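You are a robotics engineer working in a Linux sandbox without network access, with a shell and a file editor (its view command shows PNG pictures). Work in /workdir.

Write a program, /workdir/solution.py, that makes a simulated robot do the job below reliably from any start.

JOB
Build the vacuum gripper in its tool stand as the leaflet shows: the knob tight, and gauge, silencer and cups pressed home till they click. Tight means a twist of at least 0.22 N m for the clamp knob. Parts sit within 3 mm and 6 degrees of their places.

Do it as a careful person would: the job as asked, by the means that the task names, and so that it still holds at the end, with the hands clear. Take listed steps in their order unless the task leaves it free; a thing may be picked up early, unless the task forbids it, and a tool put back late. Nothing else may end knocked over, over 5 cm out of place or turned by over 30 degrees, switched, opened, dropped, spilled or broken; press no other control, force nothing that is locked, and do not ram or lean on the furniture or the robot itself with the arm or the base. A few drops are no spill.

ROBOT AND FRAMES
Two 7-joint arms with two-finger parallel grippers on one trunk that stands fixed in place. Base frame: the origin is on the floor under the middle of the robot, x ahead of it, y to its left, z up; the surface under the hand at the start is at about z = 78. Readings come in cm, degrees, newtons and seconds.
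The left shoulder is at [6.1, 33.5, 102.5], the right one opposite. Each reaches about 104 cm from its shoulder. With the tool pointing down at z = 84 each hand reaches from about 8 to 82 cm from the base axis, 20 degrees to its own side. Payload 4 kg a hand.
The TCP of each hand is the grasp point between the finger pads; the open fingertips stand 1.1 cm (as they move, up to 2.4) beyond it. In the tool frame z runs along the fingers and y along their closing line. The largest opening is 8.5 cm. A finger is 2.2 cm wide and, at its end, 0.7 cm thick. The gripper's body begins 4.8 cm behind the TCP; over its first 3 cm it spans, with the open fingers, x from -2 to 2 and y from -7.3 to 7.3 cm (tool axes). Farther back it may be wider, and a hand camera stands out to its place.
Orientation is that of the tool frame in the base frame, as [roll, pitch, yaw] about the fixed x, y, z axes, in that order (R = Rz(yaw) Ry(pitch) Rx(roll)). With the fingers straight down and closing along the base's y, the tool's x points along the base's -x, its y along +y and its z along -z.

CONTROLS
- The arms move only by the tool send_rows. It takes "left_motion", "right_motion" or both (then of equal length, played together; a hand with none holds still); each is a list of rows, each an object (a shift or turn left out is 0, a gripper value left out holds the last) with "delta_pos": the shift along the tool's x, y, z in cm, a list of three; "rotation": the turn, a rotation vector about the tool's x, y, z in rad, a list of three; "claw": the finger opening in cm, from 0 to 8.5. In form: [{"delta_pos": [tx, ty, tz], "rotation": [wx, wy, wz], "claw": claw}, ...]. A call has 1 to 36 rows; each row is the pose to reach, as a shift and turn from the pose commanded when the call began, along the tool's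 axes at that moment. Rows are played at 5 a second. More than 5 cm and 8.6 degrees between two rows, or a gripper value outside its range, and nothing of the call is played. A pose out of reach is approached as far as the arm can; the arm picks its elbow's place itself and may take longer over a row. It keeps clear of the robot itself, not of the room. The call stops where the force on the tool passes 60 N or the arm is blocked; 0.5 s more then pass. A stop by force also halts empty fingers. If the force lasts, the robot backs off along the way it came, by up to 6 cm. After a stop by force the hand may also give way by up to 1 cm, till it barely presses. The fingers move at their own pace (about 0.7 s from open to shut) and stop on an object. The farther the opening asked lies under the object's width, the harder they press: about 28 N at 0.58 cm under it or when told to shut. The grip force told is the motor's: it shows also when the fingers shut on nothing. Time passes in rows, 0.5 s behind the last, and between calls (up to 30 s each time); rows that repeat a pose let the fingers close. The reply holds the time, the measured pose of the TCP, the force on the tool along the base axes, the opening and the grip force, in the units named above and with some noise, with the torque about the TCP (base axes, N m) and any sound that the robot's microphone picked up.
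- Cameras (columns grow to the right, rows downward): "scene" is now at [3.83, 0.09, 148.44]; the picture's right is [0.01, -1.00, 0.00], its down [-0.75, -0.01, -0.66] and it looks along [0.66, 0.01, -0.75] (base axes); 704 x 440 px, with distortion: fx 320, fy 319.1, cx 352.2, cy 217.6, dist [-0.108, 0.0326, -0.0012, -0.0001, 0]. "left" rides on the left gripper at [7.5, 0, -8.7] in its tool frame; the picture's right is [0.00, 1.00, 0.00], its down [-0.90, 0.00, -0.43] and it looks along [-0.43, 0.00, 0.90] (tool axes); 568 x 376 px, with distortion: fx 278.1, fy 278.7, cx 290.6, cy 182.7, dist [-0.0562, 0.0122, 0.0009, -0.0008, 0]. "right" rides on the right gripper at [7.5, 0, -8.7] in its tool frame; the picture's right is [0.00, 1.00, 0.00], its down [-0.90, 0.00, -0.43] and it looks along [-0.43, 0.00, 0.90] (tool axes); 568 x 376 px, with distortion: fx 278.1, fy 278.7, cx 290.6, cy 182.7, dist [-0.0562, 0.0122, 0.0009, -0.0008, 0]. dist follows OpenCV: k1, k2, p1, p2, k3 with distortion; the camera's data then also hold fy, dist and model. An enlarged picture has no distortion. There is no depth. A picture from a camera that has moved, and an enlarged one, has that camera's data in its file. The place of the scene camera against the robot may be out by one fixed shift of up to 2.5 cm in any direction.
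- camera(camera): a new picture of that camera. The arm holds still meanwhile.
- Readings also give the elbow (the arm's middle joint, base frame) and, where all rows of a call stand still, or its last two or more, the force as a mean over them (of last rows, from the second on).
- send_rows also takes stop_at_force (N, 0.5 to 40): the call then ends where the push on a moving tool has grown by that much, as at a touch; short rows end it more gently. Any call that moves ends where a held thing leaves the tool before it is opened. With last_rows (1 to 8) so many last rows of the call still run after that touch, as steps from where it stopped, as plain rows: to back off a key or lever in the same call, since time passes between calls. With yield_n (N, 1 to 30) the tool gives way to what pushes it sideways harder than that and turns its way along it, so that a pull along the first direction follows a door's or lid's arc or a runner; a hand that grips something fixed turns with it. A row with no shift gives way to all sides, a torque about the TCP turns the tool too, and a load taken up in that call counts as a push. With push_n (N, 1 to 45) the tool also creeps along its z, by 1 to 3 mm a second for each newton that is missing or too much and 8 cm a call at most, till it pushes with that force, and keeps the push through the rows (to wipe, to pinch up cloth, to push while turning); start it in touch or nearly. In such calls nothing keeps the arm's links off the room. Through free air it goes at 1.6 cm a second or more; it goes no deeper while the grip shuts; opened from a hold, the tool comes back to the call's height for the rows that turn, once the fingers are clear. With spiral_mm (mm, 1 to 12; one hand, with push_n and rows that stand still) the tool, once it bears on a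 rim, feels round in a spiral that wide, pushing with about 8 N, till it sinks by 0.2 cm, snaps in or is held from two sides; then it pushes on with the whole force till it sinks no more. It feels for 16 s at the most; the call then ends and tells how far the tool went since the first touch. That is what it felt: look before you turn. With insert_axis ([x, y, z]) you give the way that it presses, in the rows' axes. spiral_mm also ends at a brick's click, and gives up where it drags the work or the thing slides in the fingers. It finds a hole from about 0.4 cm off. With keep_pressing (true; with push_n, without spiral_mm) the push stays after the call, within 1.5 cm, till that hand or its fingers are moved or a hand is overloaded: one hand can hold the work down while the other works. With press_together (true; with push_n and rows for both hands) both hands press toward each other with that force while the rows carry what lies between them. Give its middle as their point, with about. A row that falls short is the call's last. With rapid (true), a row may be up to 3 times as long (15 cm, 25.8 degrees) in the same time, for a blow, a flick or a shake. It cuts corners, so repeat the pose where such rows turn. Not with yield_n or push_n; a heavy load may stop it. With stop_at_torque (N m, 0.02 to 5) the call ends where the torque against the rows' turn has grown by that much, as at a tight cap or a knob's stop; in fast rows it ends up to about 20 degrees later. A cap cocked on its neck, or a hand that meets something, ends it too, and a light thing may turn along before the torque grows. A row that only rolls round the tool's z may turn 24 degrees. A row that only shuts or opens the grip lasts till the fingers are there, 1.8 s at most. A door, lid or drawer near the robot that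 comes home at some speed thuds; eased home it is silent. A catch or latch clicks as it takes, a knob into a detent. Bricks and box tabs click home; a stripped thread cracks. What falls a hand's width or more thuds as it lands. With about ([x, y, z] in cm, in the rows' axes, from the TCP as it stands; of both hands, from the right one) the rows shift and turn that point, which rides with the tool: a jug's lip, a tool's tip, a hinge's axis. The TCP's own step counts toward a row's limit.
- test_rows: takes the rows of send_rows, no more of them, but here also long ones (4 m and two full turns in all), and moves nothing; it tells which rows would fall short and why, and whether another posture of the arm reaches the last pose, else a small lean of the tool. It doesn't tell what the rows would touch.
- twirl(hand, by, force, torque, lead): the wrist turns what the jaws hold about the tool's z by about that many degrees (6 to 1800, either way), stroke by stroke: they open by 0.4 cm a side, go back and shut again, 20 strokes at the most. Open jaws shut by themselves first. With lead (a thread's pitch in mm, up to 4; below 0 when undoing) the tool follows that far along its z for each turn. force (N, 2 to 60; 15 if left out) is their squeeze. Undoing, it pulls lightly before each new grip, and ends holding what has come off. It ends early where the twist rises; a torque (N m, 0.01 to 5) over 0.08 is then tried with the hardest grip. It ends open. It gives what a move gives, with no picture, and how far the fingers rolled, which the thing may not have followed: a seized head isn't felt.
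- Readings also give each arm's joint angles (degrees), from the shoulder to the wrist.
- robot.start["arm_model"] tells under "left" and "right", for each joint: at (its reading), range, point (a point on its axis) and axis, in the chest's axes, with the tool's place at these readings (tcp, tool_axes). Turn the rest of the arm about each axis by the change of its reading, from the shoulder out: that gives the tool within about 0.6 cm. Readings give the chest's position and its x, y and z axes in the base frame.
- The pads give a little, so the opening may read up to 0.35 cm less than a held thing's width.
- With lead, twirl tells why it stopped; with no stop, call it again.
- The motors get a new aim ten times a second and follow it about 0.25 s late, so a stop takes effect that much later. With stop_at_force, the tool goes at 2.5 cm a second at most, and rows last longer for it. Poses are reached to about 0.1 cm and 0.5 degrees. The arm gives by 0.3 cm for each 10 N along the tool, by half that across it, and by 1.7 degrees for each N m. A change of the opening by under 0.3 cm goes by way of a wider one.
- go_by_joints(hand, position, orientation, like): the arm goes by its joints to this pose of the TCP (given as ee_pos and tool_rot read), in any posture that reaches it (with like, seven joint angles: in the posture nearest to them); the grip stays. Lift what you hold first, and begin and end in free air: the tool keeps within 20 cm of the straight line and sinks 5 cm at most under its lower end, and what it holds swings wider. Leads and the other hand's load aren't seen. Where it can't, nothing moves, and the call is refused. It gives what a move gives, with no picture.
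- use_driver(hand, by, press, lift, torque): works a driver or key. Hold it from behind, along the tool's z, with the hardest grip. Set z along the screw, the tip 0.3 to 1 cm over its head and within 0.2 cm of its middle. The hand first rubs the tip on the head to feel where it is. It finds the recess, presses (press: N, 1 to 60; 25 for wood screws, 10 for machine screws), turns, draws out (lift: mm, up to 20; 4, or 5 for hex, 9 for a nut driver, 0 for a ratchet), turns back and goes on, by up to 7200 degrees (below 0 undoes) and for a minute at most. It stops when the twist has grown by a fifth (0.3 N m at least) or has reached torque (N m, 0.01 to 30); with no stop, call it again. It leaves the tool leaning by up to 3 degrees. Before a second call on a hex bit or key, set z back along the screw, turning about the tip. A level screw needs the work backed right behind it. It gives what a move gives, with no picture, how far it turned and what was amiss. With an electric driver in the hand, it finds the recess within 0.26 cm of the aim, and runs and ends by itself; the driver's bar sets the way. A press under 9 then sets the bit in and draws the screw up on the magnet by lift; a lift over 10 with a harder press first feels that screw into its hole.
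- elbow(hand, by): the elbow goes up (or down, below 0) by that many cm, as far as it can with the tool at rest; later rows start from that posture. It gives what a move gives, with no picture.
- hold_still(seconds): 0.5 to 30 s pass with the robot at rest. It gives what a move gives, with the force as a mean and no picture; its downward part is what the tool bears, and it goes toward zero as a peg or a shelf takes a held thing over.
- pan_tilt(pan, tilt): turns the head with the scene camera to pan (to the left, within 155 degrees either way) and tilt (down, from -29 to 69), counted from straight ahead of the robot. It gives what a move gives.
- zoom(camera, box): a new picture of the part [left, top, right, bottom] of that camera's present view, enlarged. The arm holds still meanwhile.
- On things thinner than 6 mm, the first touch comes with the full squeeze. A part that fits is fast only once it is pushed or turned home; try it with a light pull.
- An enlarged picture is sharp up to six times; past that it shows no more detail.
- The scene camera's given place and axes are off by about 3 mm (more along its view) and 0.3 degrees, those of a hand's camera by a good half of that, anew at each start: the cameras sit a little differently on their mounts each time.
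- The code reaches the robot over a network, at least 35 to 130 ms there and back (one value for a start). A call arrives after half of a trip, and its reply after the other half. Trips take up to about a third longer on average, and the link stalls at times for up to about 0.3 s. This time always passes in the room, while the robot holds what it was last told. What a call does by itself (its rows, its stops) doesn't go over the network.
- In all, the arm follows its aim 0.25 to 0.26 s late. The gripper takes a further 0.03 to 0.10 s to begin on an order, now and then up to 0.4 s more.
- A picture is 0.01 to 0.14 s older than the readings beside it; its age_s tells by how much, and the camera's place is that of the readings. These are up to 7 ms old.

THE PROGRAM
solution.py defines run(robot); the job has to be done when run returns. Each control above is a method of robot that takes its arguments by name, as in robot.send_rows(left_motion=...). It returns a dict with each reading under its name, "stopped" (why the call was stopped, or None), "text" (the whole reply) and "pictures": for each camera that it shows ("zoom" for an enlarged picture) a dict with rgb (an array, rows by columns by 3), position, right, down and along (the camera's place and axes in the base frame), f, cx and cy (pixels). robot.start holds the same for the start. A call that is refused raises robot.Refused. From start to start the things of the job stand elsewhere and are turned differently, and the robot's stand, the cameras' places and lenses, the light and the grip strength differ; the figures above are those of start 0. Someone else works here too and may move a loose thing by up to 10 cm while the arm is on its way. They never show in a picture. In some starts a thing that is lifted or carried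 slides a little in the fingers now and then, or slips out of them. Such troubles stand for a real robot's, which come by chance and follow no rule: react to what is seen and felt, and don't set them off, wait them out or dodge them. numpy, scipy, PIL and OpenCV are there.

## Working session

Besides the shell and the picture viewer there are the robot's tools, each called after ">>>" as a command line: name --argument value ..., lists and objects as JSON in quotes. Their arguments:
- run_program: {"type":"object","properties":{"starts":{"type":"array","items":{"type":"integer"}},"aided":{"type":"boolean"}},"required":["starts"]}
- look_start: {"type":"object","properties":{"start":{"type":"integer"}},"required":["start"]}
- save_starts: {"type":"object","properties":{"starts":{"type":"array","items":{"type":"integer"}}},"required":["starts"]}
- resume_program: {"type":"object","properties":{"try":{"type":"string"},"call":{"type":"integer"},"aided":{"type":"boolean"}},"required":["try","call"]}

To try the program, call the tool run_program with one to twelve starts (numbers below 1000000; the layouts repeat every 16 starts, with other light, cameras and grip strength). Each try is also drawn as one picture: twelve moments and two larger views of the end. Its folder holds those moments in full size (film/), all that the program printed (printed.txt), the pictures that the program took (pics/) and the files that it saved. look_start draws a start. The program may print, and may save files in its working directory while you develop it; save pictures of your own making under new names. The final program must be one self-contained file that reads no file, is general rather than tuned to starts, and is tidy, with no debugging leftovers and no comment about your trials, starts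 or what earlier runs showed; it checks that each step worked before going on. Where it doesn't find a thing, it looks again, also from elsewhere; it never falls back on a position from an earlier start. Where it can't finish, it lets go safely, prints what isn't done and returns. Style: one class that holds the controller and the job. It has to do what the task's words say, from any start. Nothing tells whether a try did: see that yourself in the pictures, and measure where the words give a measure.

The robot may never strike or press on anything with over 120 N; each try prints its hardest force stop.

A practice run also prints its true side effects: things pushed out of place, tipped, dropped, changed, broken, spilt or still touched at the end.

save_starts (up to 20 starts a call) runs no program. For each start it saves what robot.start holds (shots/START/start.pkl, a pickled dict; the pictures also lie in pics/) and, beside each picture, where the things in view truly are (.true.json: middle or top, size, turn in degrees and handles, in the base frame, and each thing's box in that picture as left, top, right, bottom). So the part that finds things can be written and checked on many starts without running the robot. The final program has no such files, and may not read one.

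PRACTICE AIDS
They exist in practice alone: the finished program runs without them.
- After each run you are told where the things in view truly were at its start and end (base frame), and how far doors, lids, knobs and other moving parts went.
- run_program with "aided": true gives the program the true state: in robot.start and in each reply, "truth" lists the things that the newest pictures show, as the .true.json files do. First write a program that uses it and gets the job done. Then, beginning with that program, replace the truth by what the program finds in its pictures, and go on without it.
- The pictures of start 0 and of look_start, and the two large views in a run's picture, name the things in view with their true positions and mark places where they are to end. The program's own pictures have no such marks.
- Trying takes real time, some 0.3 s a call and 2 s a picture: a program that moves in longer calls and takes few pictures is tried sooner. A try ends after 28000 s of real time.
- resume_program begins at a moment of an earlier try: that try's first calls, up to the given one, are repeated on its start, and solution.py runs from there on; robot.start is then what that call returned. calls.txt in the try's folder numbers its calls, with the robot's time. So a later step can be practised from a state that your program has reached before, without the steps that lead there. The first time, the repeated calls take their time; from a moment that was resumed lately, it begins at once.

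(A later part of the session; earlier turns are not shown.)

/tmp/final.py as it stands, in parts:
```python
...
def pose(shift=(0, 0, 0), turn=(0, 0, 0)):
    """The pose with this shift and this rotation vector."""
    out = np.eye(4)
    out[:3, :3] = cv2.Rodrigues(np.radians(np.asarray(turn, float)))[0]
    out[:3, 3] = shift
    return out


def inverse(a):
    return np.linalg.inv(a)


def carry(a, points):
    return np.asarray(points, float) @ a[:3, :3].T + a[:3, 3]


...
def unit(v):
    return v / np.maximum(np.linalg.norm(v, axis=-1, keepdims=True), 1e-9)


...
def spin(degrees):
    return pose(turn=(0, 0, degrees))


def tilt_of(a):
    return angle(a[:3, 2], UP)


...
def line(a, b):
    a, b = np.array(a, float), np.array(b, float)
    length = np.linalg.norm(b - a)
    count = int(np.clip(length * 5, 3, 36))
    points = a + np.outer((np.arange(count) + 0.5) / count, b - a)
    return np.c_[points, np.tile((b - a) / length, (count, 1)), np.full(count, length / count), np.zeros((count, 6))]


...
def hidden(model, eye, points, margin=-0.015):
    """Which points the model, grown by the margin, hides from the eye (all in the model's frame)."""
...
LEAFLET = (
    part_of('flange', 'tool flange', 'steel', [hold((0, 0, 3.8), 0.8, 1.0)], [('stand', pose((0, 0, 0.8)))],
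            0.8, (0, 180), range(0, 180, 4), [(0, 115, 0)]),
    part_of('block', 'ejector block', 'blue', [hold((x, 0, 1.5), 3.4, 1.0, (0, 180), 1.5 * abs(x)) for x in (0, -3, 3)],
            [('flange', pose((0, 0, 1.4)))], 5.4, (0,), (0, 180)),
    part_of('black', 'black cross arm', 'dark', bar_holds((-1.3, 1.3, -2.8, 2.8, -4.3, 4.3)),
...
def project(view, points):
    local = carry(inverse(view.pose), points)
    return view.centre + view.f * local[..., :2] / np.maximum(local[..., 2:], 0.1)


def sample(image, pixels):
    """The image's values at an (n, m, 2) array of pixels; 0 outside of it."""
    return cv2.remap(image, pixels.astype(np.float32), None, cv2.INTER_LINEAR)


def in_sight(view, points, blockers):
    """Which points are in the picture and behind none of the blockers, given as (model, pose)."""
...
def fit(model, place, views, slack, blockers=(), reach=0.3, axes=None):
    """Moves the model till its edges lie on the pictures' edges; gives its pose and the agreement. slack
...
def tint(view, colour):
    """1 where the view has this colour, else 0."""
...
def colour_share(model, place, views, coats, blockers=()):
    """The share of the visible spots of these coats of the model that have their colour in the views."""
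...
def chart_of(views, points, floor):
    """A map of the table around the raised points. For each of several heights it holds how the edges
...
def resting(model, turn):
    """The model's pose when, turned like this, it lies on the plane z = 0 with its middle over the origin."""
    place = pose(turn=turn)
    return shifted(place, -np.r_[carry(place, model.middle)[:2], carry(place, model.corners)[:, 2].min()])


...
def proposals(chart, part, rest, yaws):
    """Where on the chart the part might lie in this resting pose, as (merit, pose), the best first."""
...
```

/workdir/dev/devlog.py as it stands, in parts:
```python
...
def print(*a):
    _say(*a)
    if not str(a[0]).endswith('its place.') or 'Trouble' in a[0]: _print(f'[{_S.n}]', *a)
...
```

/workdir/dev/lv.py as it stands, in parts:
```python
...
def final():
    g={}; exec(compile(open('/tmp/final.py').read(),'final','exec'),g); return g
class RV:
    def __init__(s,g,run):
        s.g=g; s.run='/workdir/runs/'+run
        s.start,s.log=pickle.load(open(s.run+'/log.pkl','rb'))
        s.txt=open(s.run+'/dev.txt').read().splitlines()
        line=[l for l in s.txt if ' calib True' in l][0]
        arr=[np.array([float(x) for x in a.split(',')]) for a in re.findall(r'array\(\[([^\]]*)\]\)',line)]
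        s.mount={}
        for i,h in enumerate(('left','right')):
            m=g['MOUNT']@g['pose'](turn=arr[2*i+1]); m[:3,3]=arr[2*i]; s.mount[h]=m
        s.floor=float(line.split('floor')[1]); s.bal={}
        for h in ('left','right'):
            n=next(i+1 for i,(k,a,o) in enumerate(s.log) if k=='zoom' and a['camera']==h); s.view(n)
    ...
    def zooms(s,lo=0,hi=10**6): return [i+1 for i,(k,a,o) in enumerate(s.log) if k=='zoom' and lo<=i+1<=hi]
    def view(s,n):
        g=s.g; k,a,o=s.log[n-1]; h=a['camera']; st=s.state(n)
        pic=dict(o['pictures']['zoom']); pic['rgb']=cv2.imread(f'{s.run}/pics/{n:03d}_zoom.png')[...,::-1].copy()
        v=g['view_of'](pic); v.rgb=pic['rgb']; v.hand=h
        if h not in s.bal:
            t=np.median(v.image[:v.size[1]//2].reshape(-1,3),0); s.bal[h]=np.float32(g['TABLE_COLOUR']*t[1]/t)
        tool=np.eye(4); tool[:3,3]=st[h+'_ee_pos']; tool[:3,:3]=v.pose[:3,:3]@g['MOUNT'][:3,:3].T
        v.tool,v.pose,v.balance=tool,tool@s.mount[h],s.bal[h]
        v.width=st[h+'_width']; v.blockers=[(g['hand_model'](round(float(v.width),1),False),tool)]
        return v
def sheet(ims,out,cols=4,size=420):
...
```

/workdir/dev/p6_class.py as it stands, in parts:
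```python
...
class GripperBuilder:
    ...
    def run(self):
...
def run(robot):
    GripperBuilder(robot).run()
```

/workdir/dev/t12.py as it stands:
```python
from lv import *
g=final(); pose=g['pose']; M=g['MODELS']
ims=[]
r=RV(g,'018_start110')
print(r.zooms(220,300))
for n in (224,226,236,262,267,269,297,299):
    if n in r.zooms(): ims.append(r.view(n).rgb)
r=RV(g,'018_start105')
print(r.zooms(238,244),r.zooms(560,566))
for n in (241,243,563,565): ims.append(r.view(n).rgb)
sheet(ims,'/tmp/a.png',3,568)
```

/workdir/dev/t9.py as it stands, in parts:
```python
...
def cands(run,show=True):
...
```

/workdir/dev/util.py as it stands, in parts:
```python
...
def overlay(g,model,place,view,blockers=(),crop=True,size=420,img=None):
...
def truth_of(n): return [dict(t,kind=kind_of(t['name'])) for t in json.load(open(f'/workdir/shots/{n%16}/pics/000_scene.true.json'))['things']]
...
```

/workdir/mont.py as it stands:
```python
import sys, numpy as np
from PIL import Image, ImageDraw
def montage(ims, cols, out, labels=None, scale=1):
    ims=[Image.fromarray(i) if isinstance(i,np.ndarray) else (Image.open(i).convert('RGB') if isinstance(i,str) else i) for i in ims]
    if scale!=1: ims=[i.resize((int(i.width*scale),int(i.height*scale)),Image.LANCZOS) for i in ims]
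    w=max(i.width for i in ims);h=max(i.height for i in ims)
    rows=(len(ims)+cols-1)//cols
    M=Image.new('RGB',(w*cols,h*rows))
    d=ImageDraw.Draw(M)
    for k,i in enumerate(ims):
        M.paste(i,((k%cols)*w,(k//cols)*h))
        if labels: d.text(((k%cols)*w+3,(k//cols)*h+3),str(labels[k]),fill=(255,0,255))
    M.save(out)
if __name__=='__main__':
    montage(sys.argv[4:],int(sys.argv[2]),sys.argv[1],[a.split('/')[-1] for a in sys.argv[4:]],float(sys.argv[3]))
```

```bash
cd /workdir; head -20 runs/018_start110/calls.txt | cut -c1-200; ls runs/018_start110/pics | grep png | tr '\n' ' ' | cut -c1-1500; python3 -c "
import pickle
s,l=pickle.load(open('runs/018_start110/log.pkl','rb'))
print([ (i+1,k) for i,(k,a,o) in enumerate(l[:20])]); print(len([1 for k,a,o in l if k=='zoom']), l[4][2].keys(), l[4][2]['text'][:500])"; ls runs/018_start110/pics/*zoom.png | wc -l
```

```text
1 2.5 s go_by_joints
2 5.0 s go_by_joints
3 5.6 s test_rows
4 9.2 s send_rows
5 9.3 s zoom
6 10.8 s send_rows
7 10.8 s zoom
8 12.1 s send_rows
9 12.2 s zoom
10 15.1 s test_rows
11 17.6 s send_rows
12 17.7 s zoom
13 19.2 s send_rows
14 19.2 s zoom
15 20.5 s send_rows
16 20.6 s zoom
17 24.0 s test_rows
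18 26.8 s send_rows
19 26.9 s zoom
20 28.5 s send_rows
000_left.png 000_right.png 000_scene.png 006_zoom.png 009_zoom.png 011_zoom.png 015_zoom.png 017_zoom.png 019_zoom.png 023_zoom.png 025_zoom.png 028_zoom.png 032_zoom.png 034_zoom.png 036_zoom.png 043_zoom.png 046_zoom.png 048_zoom.png 052_zoom.png 054_zoom.png 056_zoom.png 063_zoom.png 066_zoom.png 070_zoom.png 074_zoom.png 078_zoom.png 092_zoom.png 097_zoom.png 101_zoom.png 104_zoom.png 108_zoom.png 115_zoom.png 117_zoom.png 126_zoom.png 132_zoom.png 134_zoom.png 138_zoom.png 140_zoom.png 149_zoom.png 155_zoom.png 157_zoom.png 161_zoom.png 163_zoom.png 173_zoom.png 179_zoom.png 181_zoom.png 185_zoom.png 187_zoom.png 196_zoom.png 204_zoom.png 206_zoom.png 209_zoom.png 211_zoom.png 221_zoom.png 234_zoom.png 236_zoom.png 241_zoom.png 243_zoom.png 252_zoom.png 257_zoom.png 259_zoom.png 262_zoom.png 264_zoom.png 275_zoom.png 285_zoom.png 287_zoom.png 289_zoom.png 293_zoom.png 295_zoom.png 303_zoom.png 309_zoom.png 311_zoom.png 315_zoom.png 317_zoom.png 319_zoom.png 323_zoom.png 325_zoom.png 335_zoom.png 340_zoom.png 342_zoom.png 347_zoom.png 349_zoom.png 351_zoom.png 354_zoom.png 356_zoom.png 363_zoom.png 365_zoom.png 367_zoom.png 372_zoom.png 374_zoom.png 376_zoom.png 379_zoom.png 381_zoom.png 383_zoom.png 387_zoom.png 389_zoom.png 391_zoom.png 394_zoom.png 396_zoom.png 398_zoom.png 403_zoom.png 405_zoom.png 407_zoom.png 410_zoom.png 412_zoom.png 415_zoom.png 420_zoom.png 422_zoom.png 424_zoom.png 428_zoom.png 430_zoom.png 432_zoom.png 437_zoom.png 439_zoom.png 441_zoom.png 445
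[(1, 'go_by_joints'), (2, 'go_by_joints'), (3, 'test_rows'), (4, 'send_rows'), (5, 'zoom'), (6, 'send_rows'), (7, 'zoom'), (8, 'send_rows'), (9, 'zoom'), (10, 'test_rows'), (11, 'send_rows'), (12, 'zoom'), (13, 'send_rows'), (14, 'zoom'), (15, 'send_rows'), (16, 'zoom'), (17, 'test_rows'), (18, 'send_rows'), (19, 'zoom'), (20, 'send_rows')]
212 dict_keys(['stopped', 'text', '1.19 times; it has an f, cx and cy of its own', 'pictures']) 1.19 times; it has an f, cx and cy of its own
212
```

```bash
cd /workdir/dev; python3 - <<'EOF'
import re
s=open('lv.py').read()
s=s.replace("s.floor=float(line.split('floor')[1]); s.bal={}","s.floor=float(line.split('floor')[1]); s.bal={}\n        s.files=dict(zip(s.zooms(),sorted(glob.glob(s.run+'/pics/*_zoom.png'),key=lambda f:int(os.path.basename(f).split('_')[0]))))")
s=s.replace("cv2.imread(f'{s.run}/pics/{n:03d}_zoom.png')","cv2.imread(s.files[n])")
open('lv.py','w').write(s)
EOF
python3 t12.py
```

```text
[221, 224, 226, 236, 245, 247, 249, 252, 254, 262, 267, 269, 273, 275, 277, 280, 282, 292, 297, 299]
[238, 241, 243] [563, 565]
```

View /tmp/a.png

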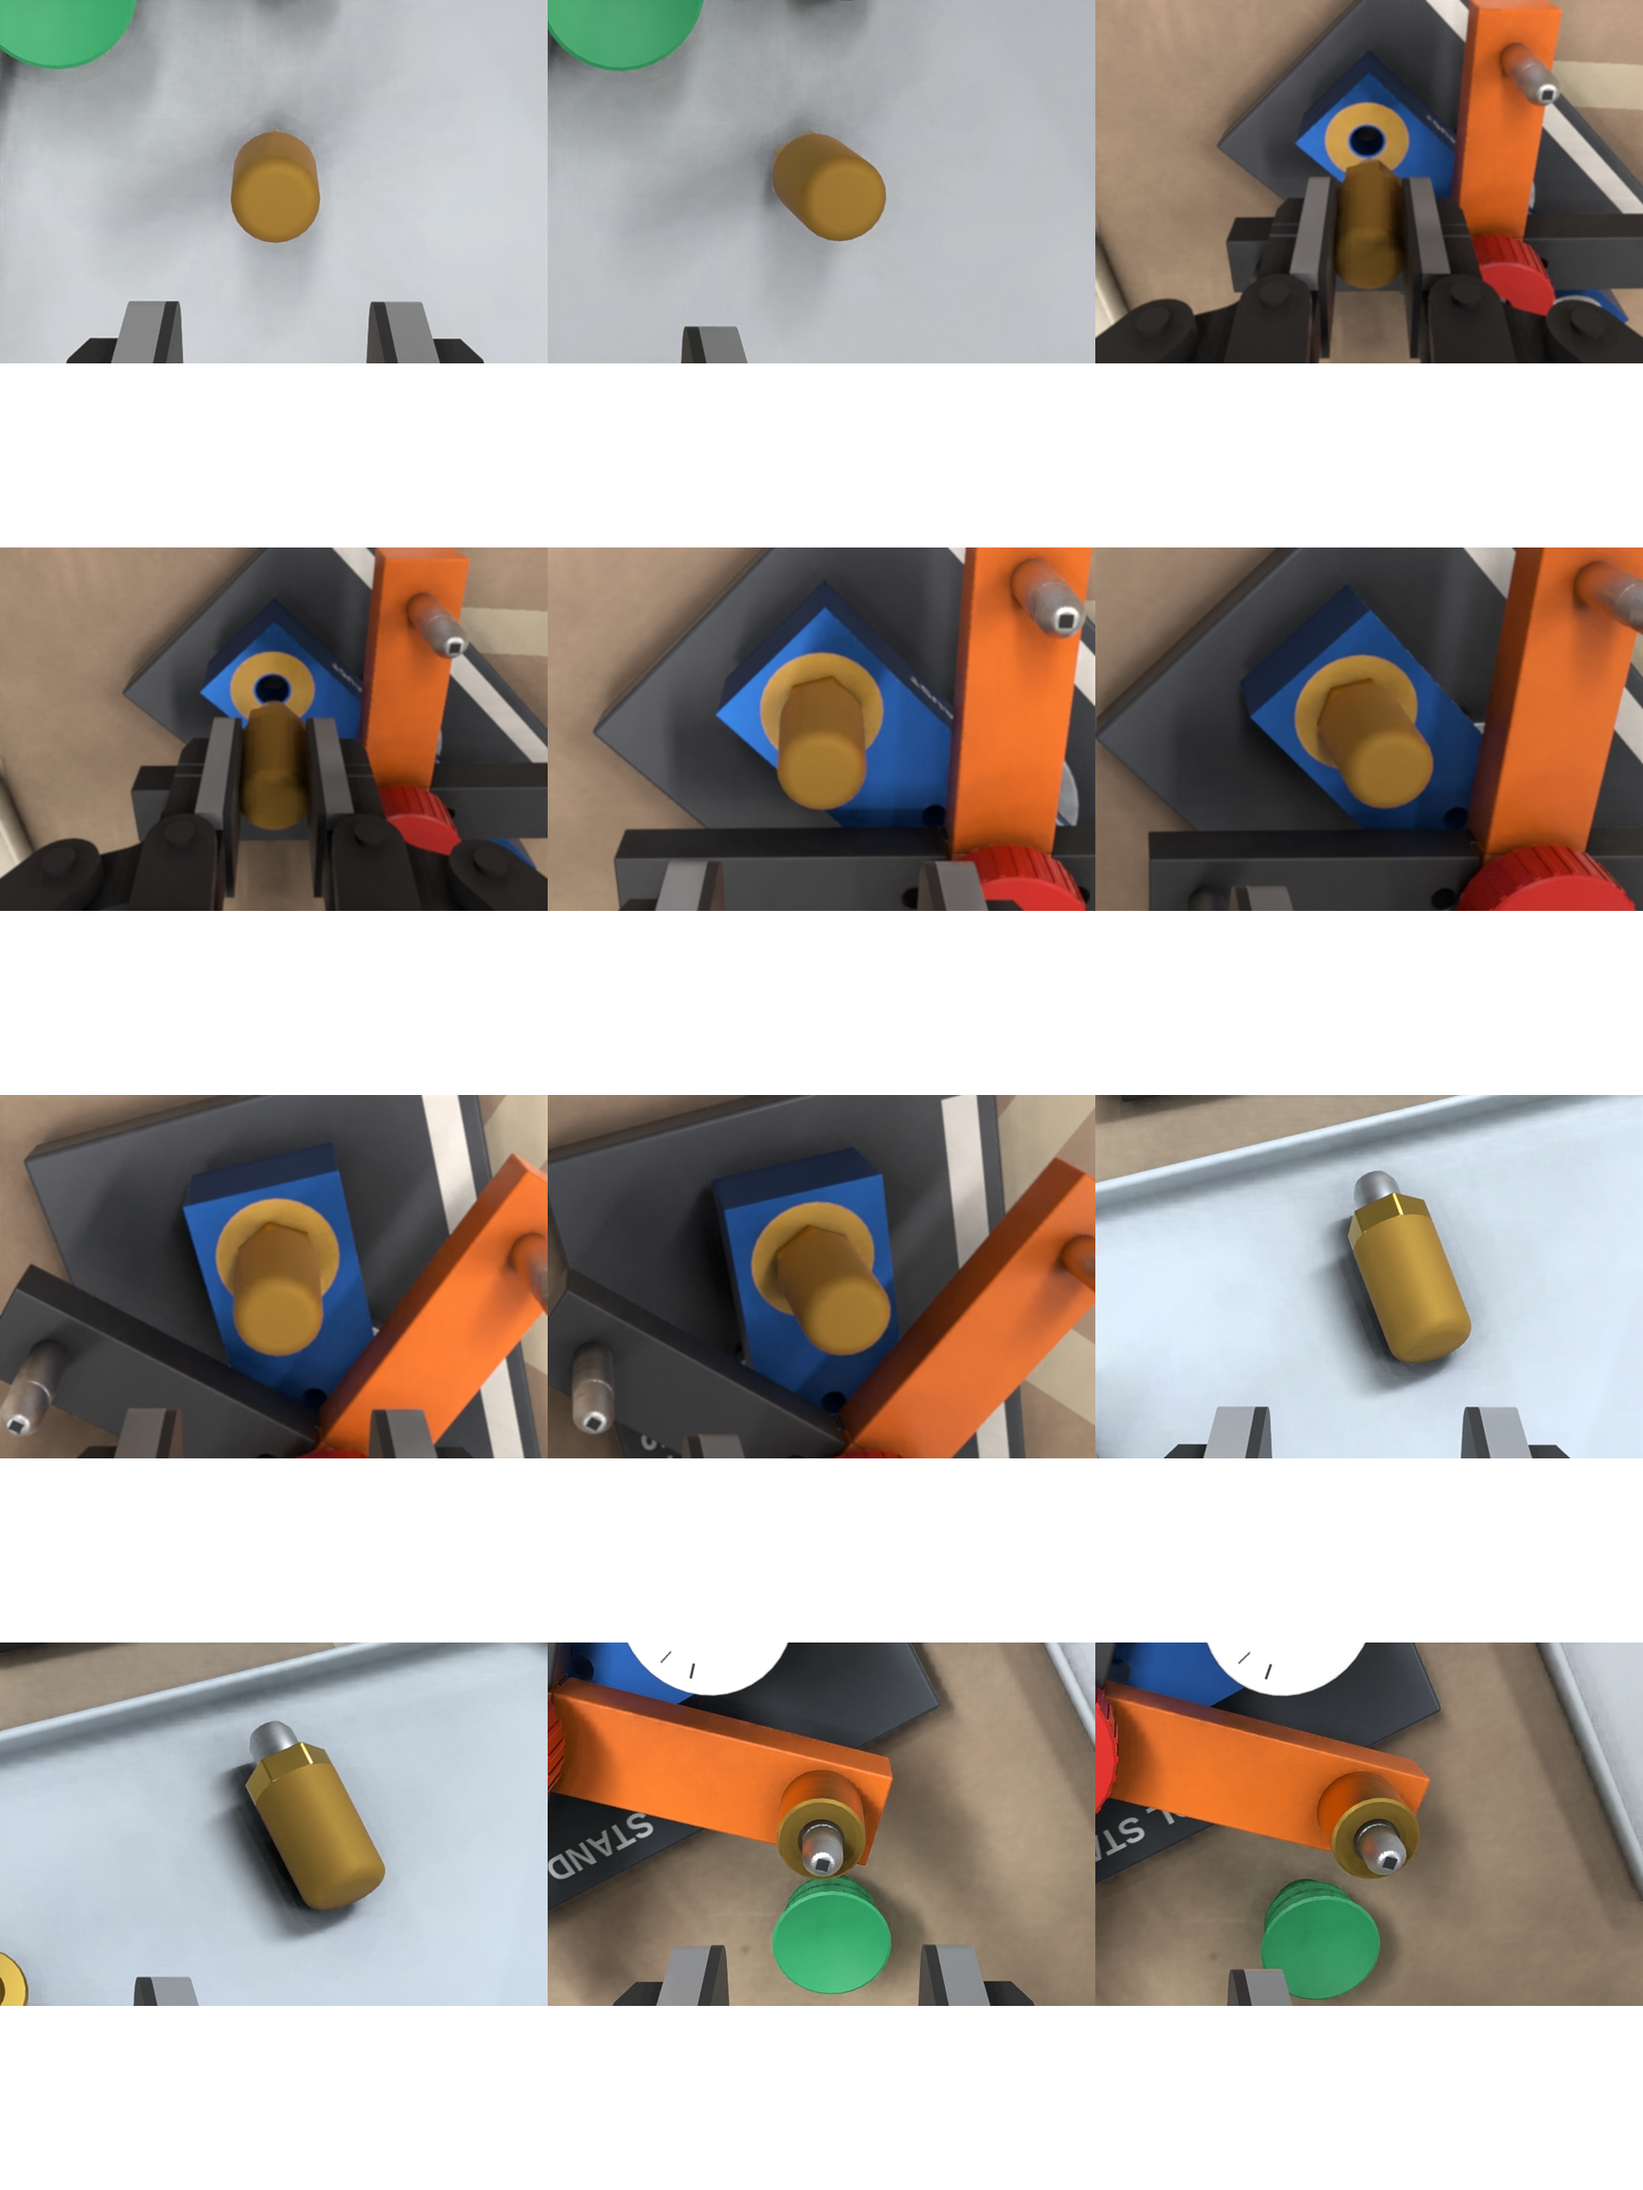

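```bash
cd /workdir/dev; cat > t13.py <<'EOF'
from lv import *
g=final(); pose=g['pose']; M=g['MODELS']; S=[p for p in g['LEAFLET'] if p.kind=='silencer'][0]
ims=[]
def show(r,ns,place,bl=()):
    vs=[r.view(n) for n in ns]
    p,m=g['locate'](S,place,vs,list(bl)); print(ns,p[:3,3].round(2),p[:3,2].round(2),round(m,2))
    for v in vs: ims.append(overlay(g,S.model,p,v,size=400))
    return p
r=RV(g,'018_start110')
show(r,(224,226),pose((55.69,-8.17,78.3)))
show(r,(267,269),pose((63,14.84,81.7)))
r=RV(g,'018_start105')
print(r.zooms(500,520))
p=show(r,(506,508),pose((68.72,-3.36,79.64))@pose(turn=(0,0,-75))@pose(turn=(0,92,0)))
for h in range(-110,-60,10): show(r,(241,243),pose((68.72,-3.36,79.4))@pose(turn=(0,0,h))@pose(turn=(0,90,0)))
sheet(ims[:12],'/tmp/a.png',4,400)
EOF
python3 t13.py; grep -m1 survey ../runs/018_start105/dev.txt; python3 -c "
from util import *
for t in truth_of(105): print(t)" | cut -c1-250
```

```text
(224, 226) [55.72 -8.14 78.37] [-0. -0.  1.] 0.95
(267, 269) [63.02 14.85 81.87] [-0. -0.  1.] 0.76
[501, 506, 508, 517]
(506, 508) [68.63 -3.4  79.6 ] [ 0.25 -0.97  0.06] 0.28
(241, 243) [68.84 -3.32 79.41] [-0.36 -0.93  0.08] 0.36
(241, 243) [68.77 -3.32 79.46] [-0.17 -0.98 -0.04] 0.34
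(241, 243) [68.72 -3.3  79.46] [ 0.   -1.   -0.03] 0.92
(241, 243) [68.71 -3.31 79.46] [ 0.01 -1.   -0.03] 0.92
(241, 243) [68.61 -3.28 79.39] [ 0.33 -0.94  0.06] 0.23
[86 151s] survey 19985 sleeve [55. 22.] t0 1.67; cup [60.  7.] t0 1.66; sleeve [61. -8.] t0 1.65; knob [82. -5.] t0 1.65; gauge [ 76. -25.] t1 1.63; cup [ 65. -22.] t0 1.62; cup [53. 14.] t0 1.62; block [58. 45.] t0 1.58; cup [ 73. -17.] t1 1.58; sleeve [ 70. -22.] t0 1.56; black [73. 40.] t1 1.31; sleeve [80.  6.] t0 1.26; orange [66. 40.] t1 1.19; sleeve [54. 22.] t88 1.11; flange [80. 31.] t1 1.07; sleeve [ 70. -35.] t104 1.07; silencer [68. -5.] t88 0.97
{'name': 'tool stand', 'centre': [69.7, 9.8, 78.8], 'size': [17.0, 11.0, 1.6], 'yaw': 88.0, 'tilt': 0, 'foot_top_z': [78.0, 79.6], 'box': [340, 199, 419, 248], 'kind': 'stand'}
{'name': 'tool flange', 'centre': [80.1, 31.1, 81.7], 'size': [5.6, 5.6, 6.8], 'yaw': 21.0, 'tilt': 6, 'foot_top_z': [77.9, 85.4], 'box': [307, 175, 317, 189], 'kind': 'flange'}
{'name': 'ejector block', 'centre': [58.1, 44.7, 79.9], 'size': [14.4, 3.4, 3.1], 'yaw': 104.0, 'tilt': 0, 'foot_top_z': [78.4, 81.5], 'box': [190, 224, 256, 244], 'kind': 'block'}
{'name': 'black cross arm', 'centre': [73.3, 40.1, 80.5], 'size': [17.0, 2.2, 4.2], 'yaw': -92.0, 'tilt': 0, 'foot_top_z': [78.4, 82.6], 'box': [245, 186, 289, 203], 'kind': 'black'}
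{'name': 'orange cross arm', 'centre': [66.6, 40.3, 80.5], 'size': [17.0, 2.2, 4.2], 'yaw': -92.0, 'tilt': 0, 'foot_top_z': [78.4, 82.6], 'box': [220, 197, 289, 224], 'kind': 'orange'}
{'name': 'spacer sleeve', 'centre': [79.8, 6.1, 78.9], 'size': [1.8, 1.7, 1.8], 'yaw': -121.0, 'tilt': 0, 'foot_top_z': [78.0, 79.8], 'box': [398, 191, 405, 201], 'kind': 'sleeve'}
{'name': 'spacer sleeve', 'centre': [55.5, 22.3, 78.9], 'size': [1.8, 1.7, 1.8], 'yaw': -96.0, 'tilt': 0, 'foot_top_z': [78.0, 79.8], 'box': [309, 255, 318, 266], 'kind': 'sleeve'}
{'name': 'spacer sleeve', 'centre': [70.5, -21.5, 79.3], 'size': [1.8, 1.7, 1.8], 'yaw': 20.0, 'tilt': 0, 'foot_top_z': [78.4, 80.2], 'box': [510, 233, 520, 244], 'kind': 'sleeve'}
{'name': 'spacer sleeve', 'centre': [61.0, -7.6, 79.3], 'size': [1.8, 1.7, 1.8], 'yaw': 78.0, 'tilt': 0, 'foot_top_z': [78.4, 80.2], 'box': [448, 256, 458, 267], 'kind': 'sleeve'}
{'name': 'clamp knob', 'centre': [81.7, -4.7, 78.9], 'size': [3.4, 3.2, 1.9], 'yaw': -9.0, 'tilt': 0, 'foot_top_z': [78.0, 79.9], 'box': [438, 190, 453, 203], 'kind': 'knob'}
{'name': 'vacuum gauge', 'centre': [75.7, -24.7, 80.4], 'size': [3.2, 3.2, 4.0], 'yaw': -94.0, 'tilt': 0, 'foot_top_z': [78.4, 82.3], 'box': [524, 219, 535, 228], 'kind': 'gauge'}
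{'name': 'bronze silencer', 'centre': [68.7, -5.3, 79.3], 'size': [1.8, 1.8, 4.2], 'yaw': -180.0, 'tilt': 91, 'foot_top_z': [78.2, 80.4], 'box': [436, 230, 454, 239], 'kind': 'silencer'}
{'name': 'suction cup', 'centre': [53.0, 13.7, 79.3], 'size': [3.3, 3.3, 2.7], 'yaw': 24.0, 'tilt': 0, 'foot_top_z': [78.0, 80.7], 'box': [341, 266, 358, 282], 'kind': 'cup'}
{'name': 'suction cup', 'centre': [59.8, 7.2, 79.3], 'size': [3.3, 3.3, 2.7], 'yaw': 80.0, 'tilt': 0, 'foot_top_z': [78.0, 80.7], 'box': [378, 245, 393, 262], 'kind': 'cup'}
{'name': 'suction cup', 'centre': [65.5, -22.5, 79.7], 'size': [3.3, 3.3, 2.7], 'yaw': 41.0, 'tilt': 0, 'foot_top_z': [78.4, 81.1], 'box': [515, 245, 531, 262], 'kind': 'cup'}
{'name': 'suction cup', 'centre': [72.6, -17.2, 79.7], 'size': [3.3, 3.3, 2.7], 'yaw': -173.0, 'tilt': 0, 'foot_top_z': [78.4, 81.1], 'kind': 'cup'}
```

View /tmp/a.png

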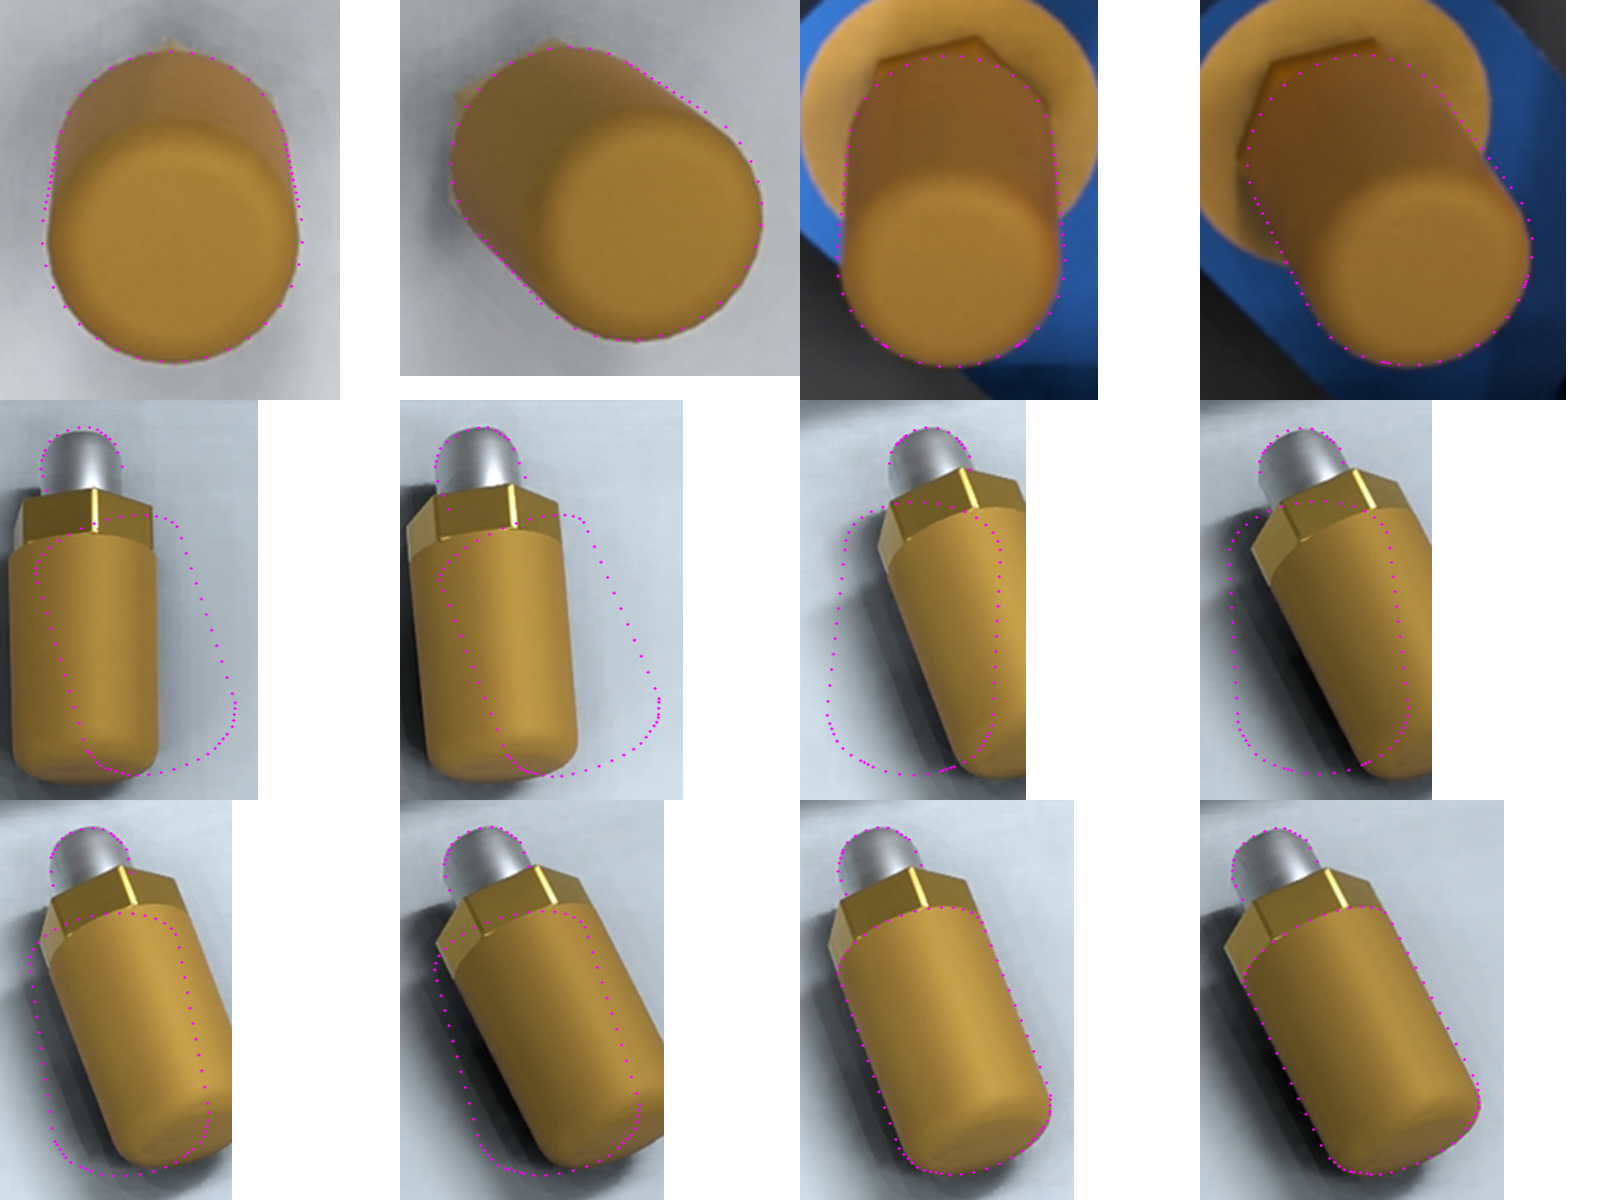

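```bash
cd /workdir/dev; cat > t12.py <<'EOF'
from lv import *
g=final(); pose=g['pose']; M=g['MODELS']
ims=[]
r=RV(g,'018_start97')
print(r.zooms(316,352))
for n in (319,321,332,334,345,350): ims.append(r.view(n).rgb)
sheet(ims,'/tmp/a.png',3,500)
for n in (336,337,338): 
    k,a,o=r.log[n-1]; print(k,o.get('stopped'),o.get('right_ee_pos'),o.get('right_contact_force'))
print([l for l in r.txt if 'survey' in l][0])
EOF
python3 t12.py
```

```text
[316, 319, 321, 325, 327, 329, 332, 334, 341, 343, 345, 348, 350]
send_rows None [46.06, -41.62, 88.26] [0.1, 0.6, 0.0]
send_rows stopped in row 13 (right hand): the force on the tool changed by as much as was asked; the commanded pose now lies on the row's line, as far along as the tool got [45.46, -41.58, 81.67] [0.3, 0.7, 0.8]
send_rows None [46.12, -41.56, 88.4] [-0.1, -0.3, 0.2]
[86 133s] survey 19041 knob [ 41. -13.] t0 1.74; cup [ 57. -33.] t0 1.71; sleeve [66. -2.] t0 1.70; block [47. 23.] t0 1.66; sleeve [ 74. -13.] t0 1.65; gauge [ 63. -32.] t0 1.64; cup [ 49. -23.] t0 1.61; cup [47.  5.] t0 1.58; sleeve [ 48. -31.] t0 1.51; cup [ 66. -15.] t1 1.47; sleeve [ 45. -42.] t0 1.46; silencer [67. -6.] t0 1.39; flange [69.  9.] t0 1.32; orange [60. 24.] t1 1.32; black [44. 11.] t0 1.28; sleeve [68. -6.] t89 1.21
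```

View /tmp/a.png

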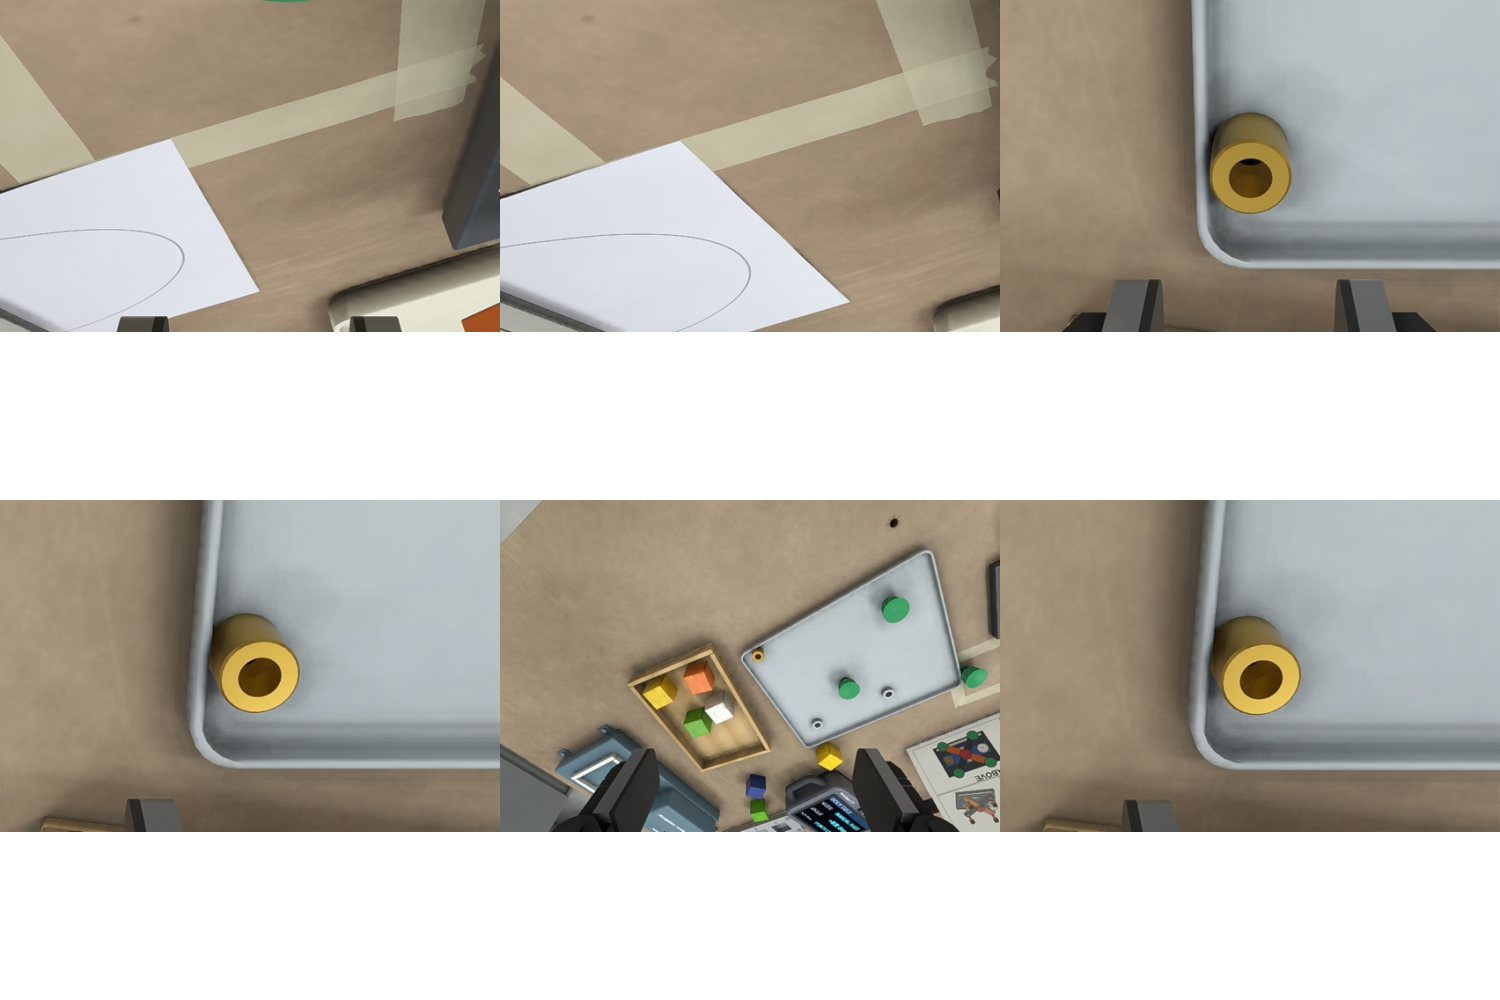

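```bash
cd /workdir/dev; cat >> lv.py <<'EOF'
class Done(Exception): pass
class Replay:
    class Refused(Exception): pass
    def __init__(s,run,upto=10**9):
        s.run='/workdir/runs/'+run; s.start,s.log=pickle.load(open(s.run+'/log.pkl','rb')); s.n=0; s.upto=upto
        zs=[i+1 for i,(k,a,o) in enumerate(s.log) if k=='zoom']
        s.files=dict(zip(zs,sorted(glob.glob(s.run+'/pics/*_zoom.png'),key=lambda f:int(os.path.basename(f).split('_')[0]))))
    def __getattr__(s,k):
        def f(**a):
            if s.n>=min(s.upto,len(s.log)): raise Done('end')
            kk,aa,o=s.log[s.n]; s.n+=1
            if kk!=k: raise Done(f'diverged at {s.n}: {k} vs {kk}')
            if isinstance(o,str): raise s.Refused(o)
            if k=='zoom':
                o=dict(o); p=dict(o['pictures']['zoom']); p['rgb']=cv2.imread(s.files[s.n])[...,::-1].copy(); o['pictures']={'zoom':p}
            return o
        return f
def surveyed(g,run):
    """builder with stations (from the log), calibrated mounts and floor, nothing digested"""
    r=RV(g,run); b=g['GripperBuilder'](Replay(run)); b.floor=r.floor
    for h in b.hands: h.mount=r.mount[h.name]; h.balance=r.bal[h.name]
    zs=r.zooms()[:18]
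    for i,(x,y) in enumerate(g['STATIONS']):
        vs=[r.view(n) for n in zs[3*i:3*i+3]][::-1]
        for v in vs: v.free=g['free_pixels'](v)
        pts=g['carry'](g['inverse'](vs[0].pose),g['relief'](vs[0],vs[1:],b.floor))
        b.stations.append(Bag(hand=b.hands[vs[0].hand=='right'],at=np.array([x,y]),views=vs,points=pts))
    return b
EOF
cat > t14.py <<'EOF'
import os; os.environ['OMP_NUM_THREADS']='1'
from lv import *
from multiprocessing import Pool
g=final(); globals().update({k:v for k,v in g.items() if not k.startswith('__')})
def halo(model,place,views,colour):
    hits=[np.zeros(1)]
    for view in views:
        eye=carry(inverse(place),view.pose[:3,3])
        spots=model.skin+0.35*unit(model.skin-model.middle)
        spots=spots[~hidden(model,eye,eye+2*(spots-eye),0.15)]
        pts=carry(place,spots); pts=pts[in_sight(view,pts,[])]
        if len(pts): hits.append(sample(tint(view,colour),project(view,pts)[None])[0])
    return float(np.concatenate(hits).mean())
def job(run):
    b=surveyed(g,run); n=int(run.split('start')[1]); T=truth_of(n); out=[]
    for st in b.stations:
        pts=carry(st.views[0].pose,st.points); pts=pts[(pts[:,2]>b.floor+0.7)&(np.abs(pts[:,:2]-st.at).max(1)<22)&(pts[:,2]<b.floor+7)]
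        chart=chart_of(st.views,pts,b.floor)
        for part in LEAFLET:
            for turn in part.rests:
                level = turn[0] % 180 == 0 and turn[1] % 180 == 0
                yaws = range(0,180,4) if part.model.radius>5 else [0] if level else range(0,360,12)
                slack = (0.5, 0.5, 0.3, 1, 1, 3) if level else (0.5, 0.5, 0.5, 8, 8, 8)
                for merit,place in proposals(chart,part,resting(part.model,turn),yaws)[:len(part.seats)+2]:
                    mid=pose(carry(place,part.model.middle))
                    fits=[fit(part.model,mid@spin(a)@inverse(mid)@place,chart.views,slack) for a in ((0,) if level else (0,-10,10))]
                    p,m=max(fits,key=lambda f:f[1]); c=colour_share(part.model,p,chart.views,part.model.coats)
                    mid=carry(p,part.model.middle)
                    ok=any(t['kind']==part.kind and np.linalg.norm(np.array(t['centre'])-mid)<0.9 and abs(t['tilt']-tilt_of(p))<20 for t in T)
                    if merit+m>0.85 or ok: out.append((run,part.kind,level,ok,merit,fits[0][1],m,c,halo(part.model,p,chart.views,part.colour),mid.round(1),tilt_of(p)))
    return out
if __name__=='__main__':
    runs=sorted(os.path.basename(r) for r in glob.glob('/workdir/runs/01[3-9]_start*') if os.path.exists(r+'/log.pkl'))
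    runs=[r for r in runs if any('calib True' in l for l in open('/workdir/runs/'+r+'/dev.txt'))]
    print(runs)
    res=sum(Pool(2).map(job,runs),[]); pickle.dump(res,open('/tmp/cands.pkl','wb'))
EOF
time python3 t14.py; python3 - <<'EOF'
import pickle,numpy as np
R=pickle.load(open('/tmp/cands.pkl','rb'))
print('FALSE'); 
for r in sorted([r for r in R if not r[3]],key=lambda r:-(r[4]+r[6]))[:32]: print(r[0],r[1],'%.2f %.2f %.2f c%.2f h%.2f'%r[4:9],r[9],'%.0f'%r[10])
print('TRUE')
for k in ['flange','block','black','orange','knob','gauge','silencer','sleeve','cup']:
    a=np.array([r[4:9] for r in R if r[3] and r[1]==k]); print(k,len(a),'min',a.min(0).round(2),'med',np.median(a,0).round(2),'max',a.max(0).round(2))
for r in R:
    if r[3] and not r[2]: print(r)
EOF
```

```text
['017_start101', '017_start110', '018_start101', '018_start105', '018_start110', '018_start97']
FALSE
017_start110 knob 0.66 0.69 0.69 c0.92 h0.01 [50.6 -4.3 79.4] 180
018_start110 knob 0.66 0.67 0.67 c0.93 h0.01 [50.5 -4.3 79.4] 180
018_start97 knob 0.62 0.70 0.70 c0.88 h0.00 [ 41.2 -13.   79.3] 180
018_start97 knob 0.59 0.69 0.69 c0.91 h0.00 [ 41.2 -12.9  79.3] 180
018_start101 sleeve 0.54 0.73 0.73 c0.40 h0.04 [ 68.8 -32.1  79.1] 93
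017_start101 sleeve 0.53 0.71 0.71 c0.40 h0.05 [ 68.7 -32.2  79.1] 92
018_start97 sleeve 0.53 0.71 0.71 c0.70 h0.14 [68.1 -5.9 79.5] 90
018_start101 knob 0.61 0.63 0.63 c0.87 h0.00 [ 76.9 -22.6  79.2] 180
017_start101 knob 0.61 0.63 0.63 c0.88 h0.00 [ 76.9 -22.6  79.2] 180
017_start101 knob 0.63 0.60 0.60 c0.84 h0.00 [ 76.9 -22.6  79.3] 180
018_start101 knob 0.63 0.59 0.59 c0.84 h0.00 [ 76.8 -22.7  79.2] 180
018_start105 knob 0.64 0.58 0.58 c0.86 h0.00 [81.7 -4.8 79.2] 180
018_start105 sleeve 0.54 0.65 0.65 c0.39 h0.04 [60.6 -7.6 79. ] 90
018_start105 cup 0.39 0.78 0.78 c0.87 h0.04 [61.2  7.3 79.2] 62
018_start105 sleeve 0.48 0.69 0.69 c0.43 h0.01 [54.  22.2 79. ] 86
018_start97 sleeve 0.58 0.58 0.58 c0.56 h0.10 [67.  -5.8 79.2] 92
018_start97 cup 0.32 0.83 0.83 c0.85 h0.00 [ 49.8 -23.6  79.4] 59
018_start97 sleeve 0.53 0.56 0.62 c0.50 h0.09 [64.9 -1.6 78.8] 90
018_start97 cup 0.32 0.82 0.82 c0.75 h0.00 [ 67.1 -15.6  79.4] 64
018_start105 sleeve 0.48 0.66 0.67 c0.39 h0.00 [78.5  5.8 78.9] 94
018_start105 sleeve 0.44 0.70 0.70 c0.20 h0.01 [60.5 -7.7 79.2] 93
018_start101 silencer 0.68 0.46 0.46 c0.54 h0.25 [57.1 34.7 80.2] 0
018_start110 cup 0.37 0.62 0.76 c0.80 h0.00 [60.1 -3.4 79.4] 62
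017_start101 cup 0.36 0.74 0.77 c0.77 h0.00 [ 61.2 -27.4  79.3] 63
018_start101 cup 0.36 0.74 0.76 c0.79 h0.00 [ 61.2 -27.4  79.4] 63
018_start110 silencer 0.72 0.38 0.38 c0.22 h0.08 [47.2 38.6 80.2] 0
018_start105 sleeve 0.53 0.56 0.56 c0.62 h0.08 [54.7 21.9 78.9] 86
018_start110 sleeve 0.50 0.59 0.59 c0.55 h0.08 [56.5 -7.8 79.3] 89
018_start110 sleeve 0.49 0.57 0.59 c0.46 h0.16 [60.  -7.5 79. ] 95
017_start101 sleeve 0.54 0.53 0.53 c0.63 h0.12 [ 46.1 -25.1  79.3] 91
018_start110 silencer 0.60 0.47 0.47 c0.36 h0.00 [59.6 -7.  80.2] 0
017_start110 silencer 0.61 0.47 0.47 c0.35 h0.00 [59.7 -7.  80.2] 0
TRUE
flange 8 min [0.39 0.64 0.64 0.83 0.05] med [0.48 0.72 0.72 0.93 0.3 ] max [0.55 0.78 0.78 1.   0.98]
block 10 min [0.64 0.83 0.83 0.57 0.  ] med [0.68 0.88 0.88 0.65 0.  ] max [0.74 0.92 0.92 0.75 0.  ]
black 11 min [0.43 0.76 0.76 0.57 0.  ] med [0.47 0.8  0.8  0.59 0.  ] max [0.51 0.85 0.85 0.83 0.01]
orange 15 min [0.41 0.7  0.7  0.5  0.  ] med [0.46 0.75 0.75 0.76 0.  ] max [0.52 0.83 0.83 0.85 0.09]
knob 9 min [0.72 0.92 0.92 0.82 0.  ] med [0.72 0.96 0.96 0.84 0.  ] max [0.75 1.   1.   0.93 0.01]
gauge 13 min [0.71 0.77 0.77 0.86 0.29] med [0.74 0.82 0.82 0.92 0.83] max [0.8  0.85 0.85 0.99 0.97]
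silencer 12 min [0.37 0.5  0.56 0.48 0.  ] med [0.52 0.8  0.8  0.57 0.08] max [0.64 1.   1.   0.91 0.15]
sleeve 49 min [0.39 0.62 0.62 0.35 0.  ] med [0.68 0.94 0.94 0.5  0.  ] max [0.8  0.99 0.99 0.97 0.19]
cup 55 min [0.34 0.62 0.62 0.64 0.  ] med [0.74 0.76 0.76 0.86 0.  ] max [0.8  1.   1.   0.97 0.03]
('018_start105', 'silencer', False, True, np.float64(0.3768397867679596), np.float64(0.5005135821258181), np.float64(0.5648988282986415), 0.5389490261883803, 0.15350919495884774, array([68. , -5.5, 78.9]), 88.4862032351273)
('018_start105', 'silencer', False, True, np.float64(0.3721672296524048), np.float64(0.6280517625765094), np.float64(0.6592659711927532), 0.47992229805956677, 0.11188346228239845, array([68.1, -5.3, 78.9]), 92.68837512836387)
real	4m41.931s
user	8m15.217s
sys	0m3.925s
```

```bash
cd /workdir; grep -H -B3 -A3 -i 'slipped\|left the tool' runs/01[3-8]*/dev.txt | cut -c1-240 | head -60; grep -h ' grip ' runs/01[6-8]*/dev.txt | awk '{$1="";$2="";print}' | sort | uniq | wc -l;  grep -H ' grip ' runs/01[3-8]*/dev.txt | python3 -c "
import sys,re,numpy as np
for l in sys.stdin:
    a=re.findall(r'\[([^\]]*)\]',l); v=np.array(a[1].split(),float); t=np.array(a[2].split(),float)
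    if np.abs(v).max()>0.25 or np.abs(t).max()>2: print(l.rstrip()[5:160])"
```

```text
runs/017_start101/dev.txt-[90 178s]   locate flange [48.55 -4.6  77.85] y81.0 t0.0 moved [-0.05  0.01 -0.2 ] m0.88 c0.88
runs/017_start101/dev.txt-[90 178s] plan flange left c1.3 hold(0, 0, 3.8) take [48.6 -4.6 83.1] y156 lean[ 0. -0.] -> seat [61.3 -2.5 84. ] y164 lean[-0.  0.] (0.3s)
runs/017_start101/dev.txt-[97 188s] heard thud
runs/017_start101/dev.txt:[97 188s] send_rows {} -> stopped in row 12 (left hand): the held thing left the tool; the commanded pose is now the {}
runs/017_start101/dev.txt:[97 194s] Trouble the tool flange slipped out of the fingers
runs/017_start101/dev.txt-[97 194s] Not done: tool flange, ejector block, black cross arm, orange cross arm, clamp knob, vacuum gauge, silencer, spacer sleeve, spacer sleeve, spacer sleeve, spacer sleeve, suction cup, suction cup, suction c
54
018_start105/dev.txt:[162 321s]   grip [-0.07  0.1   0.28] [-0.1 -0.   0. ] [0.62 0.8  0.84] w 2.2 26.8
```

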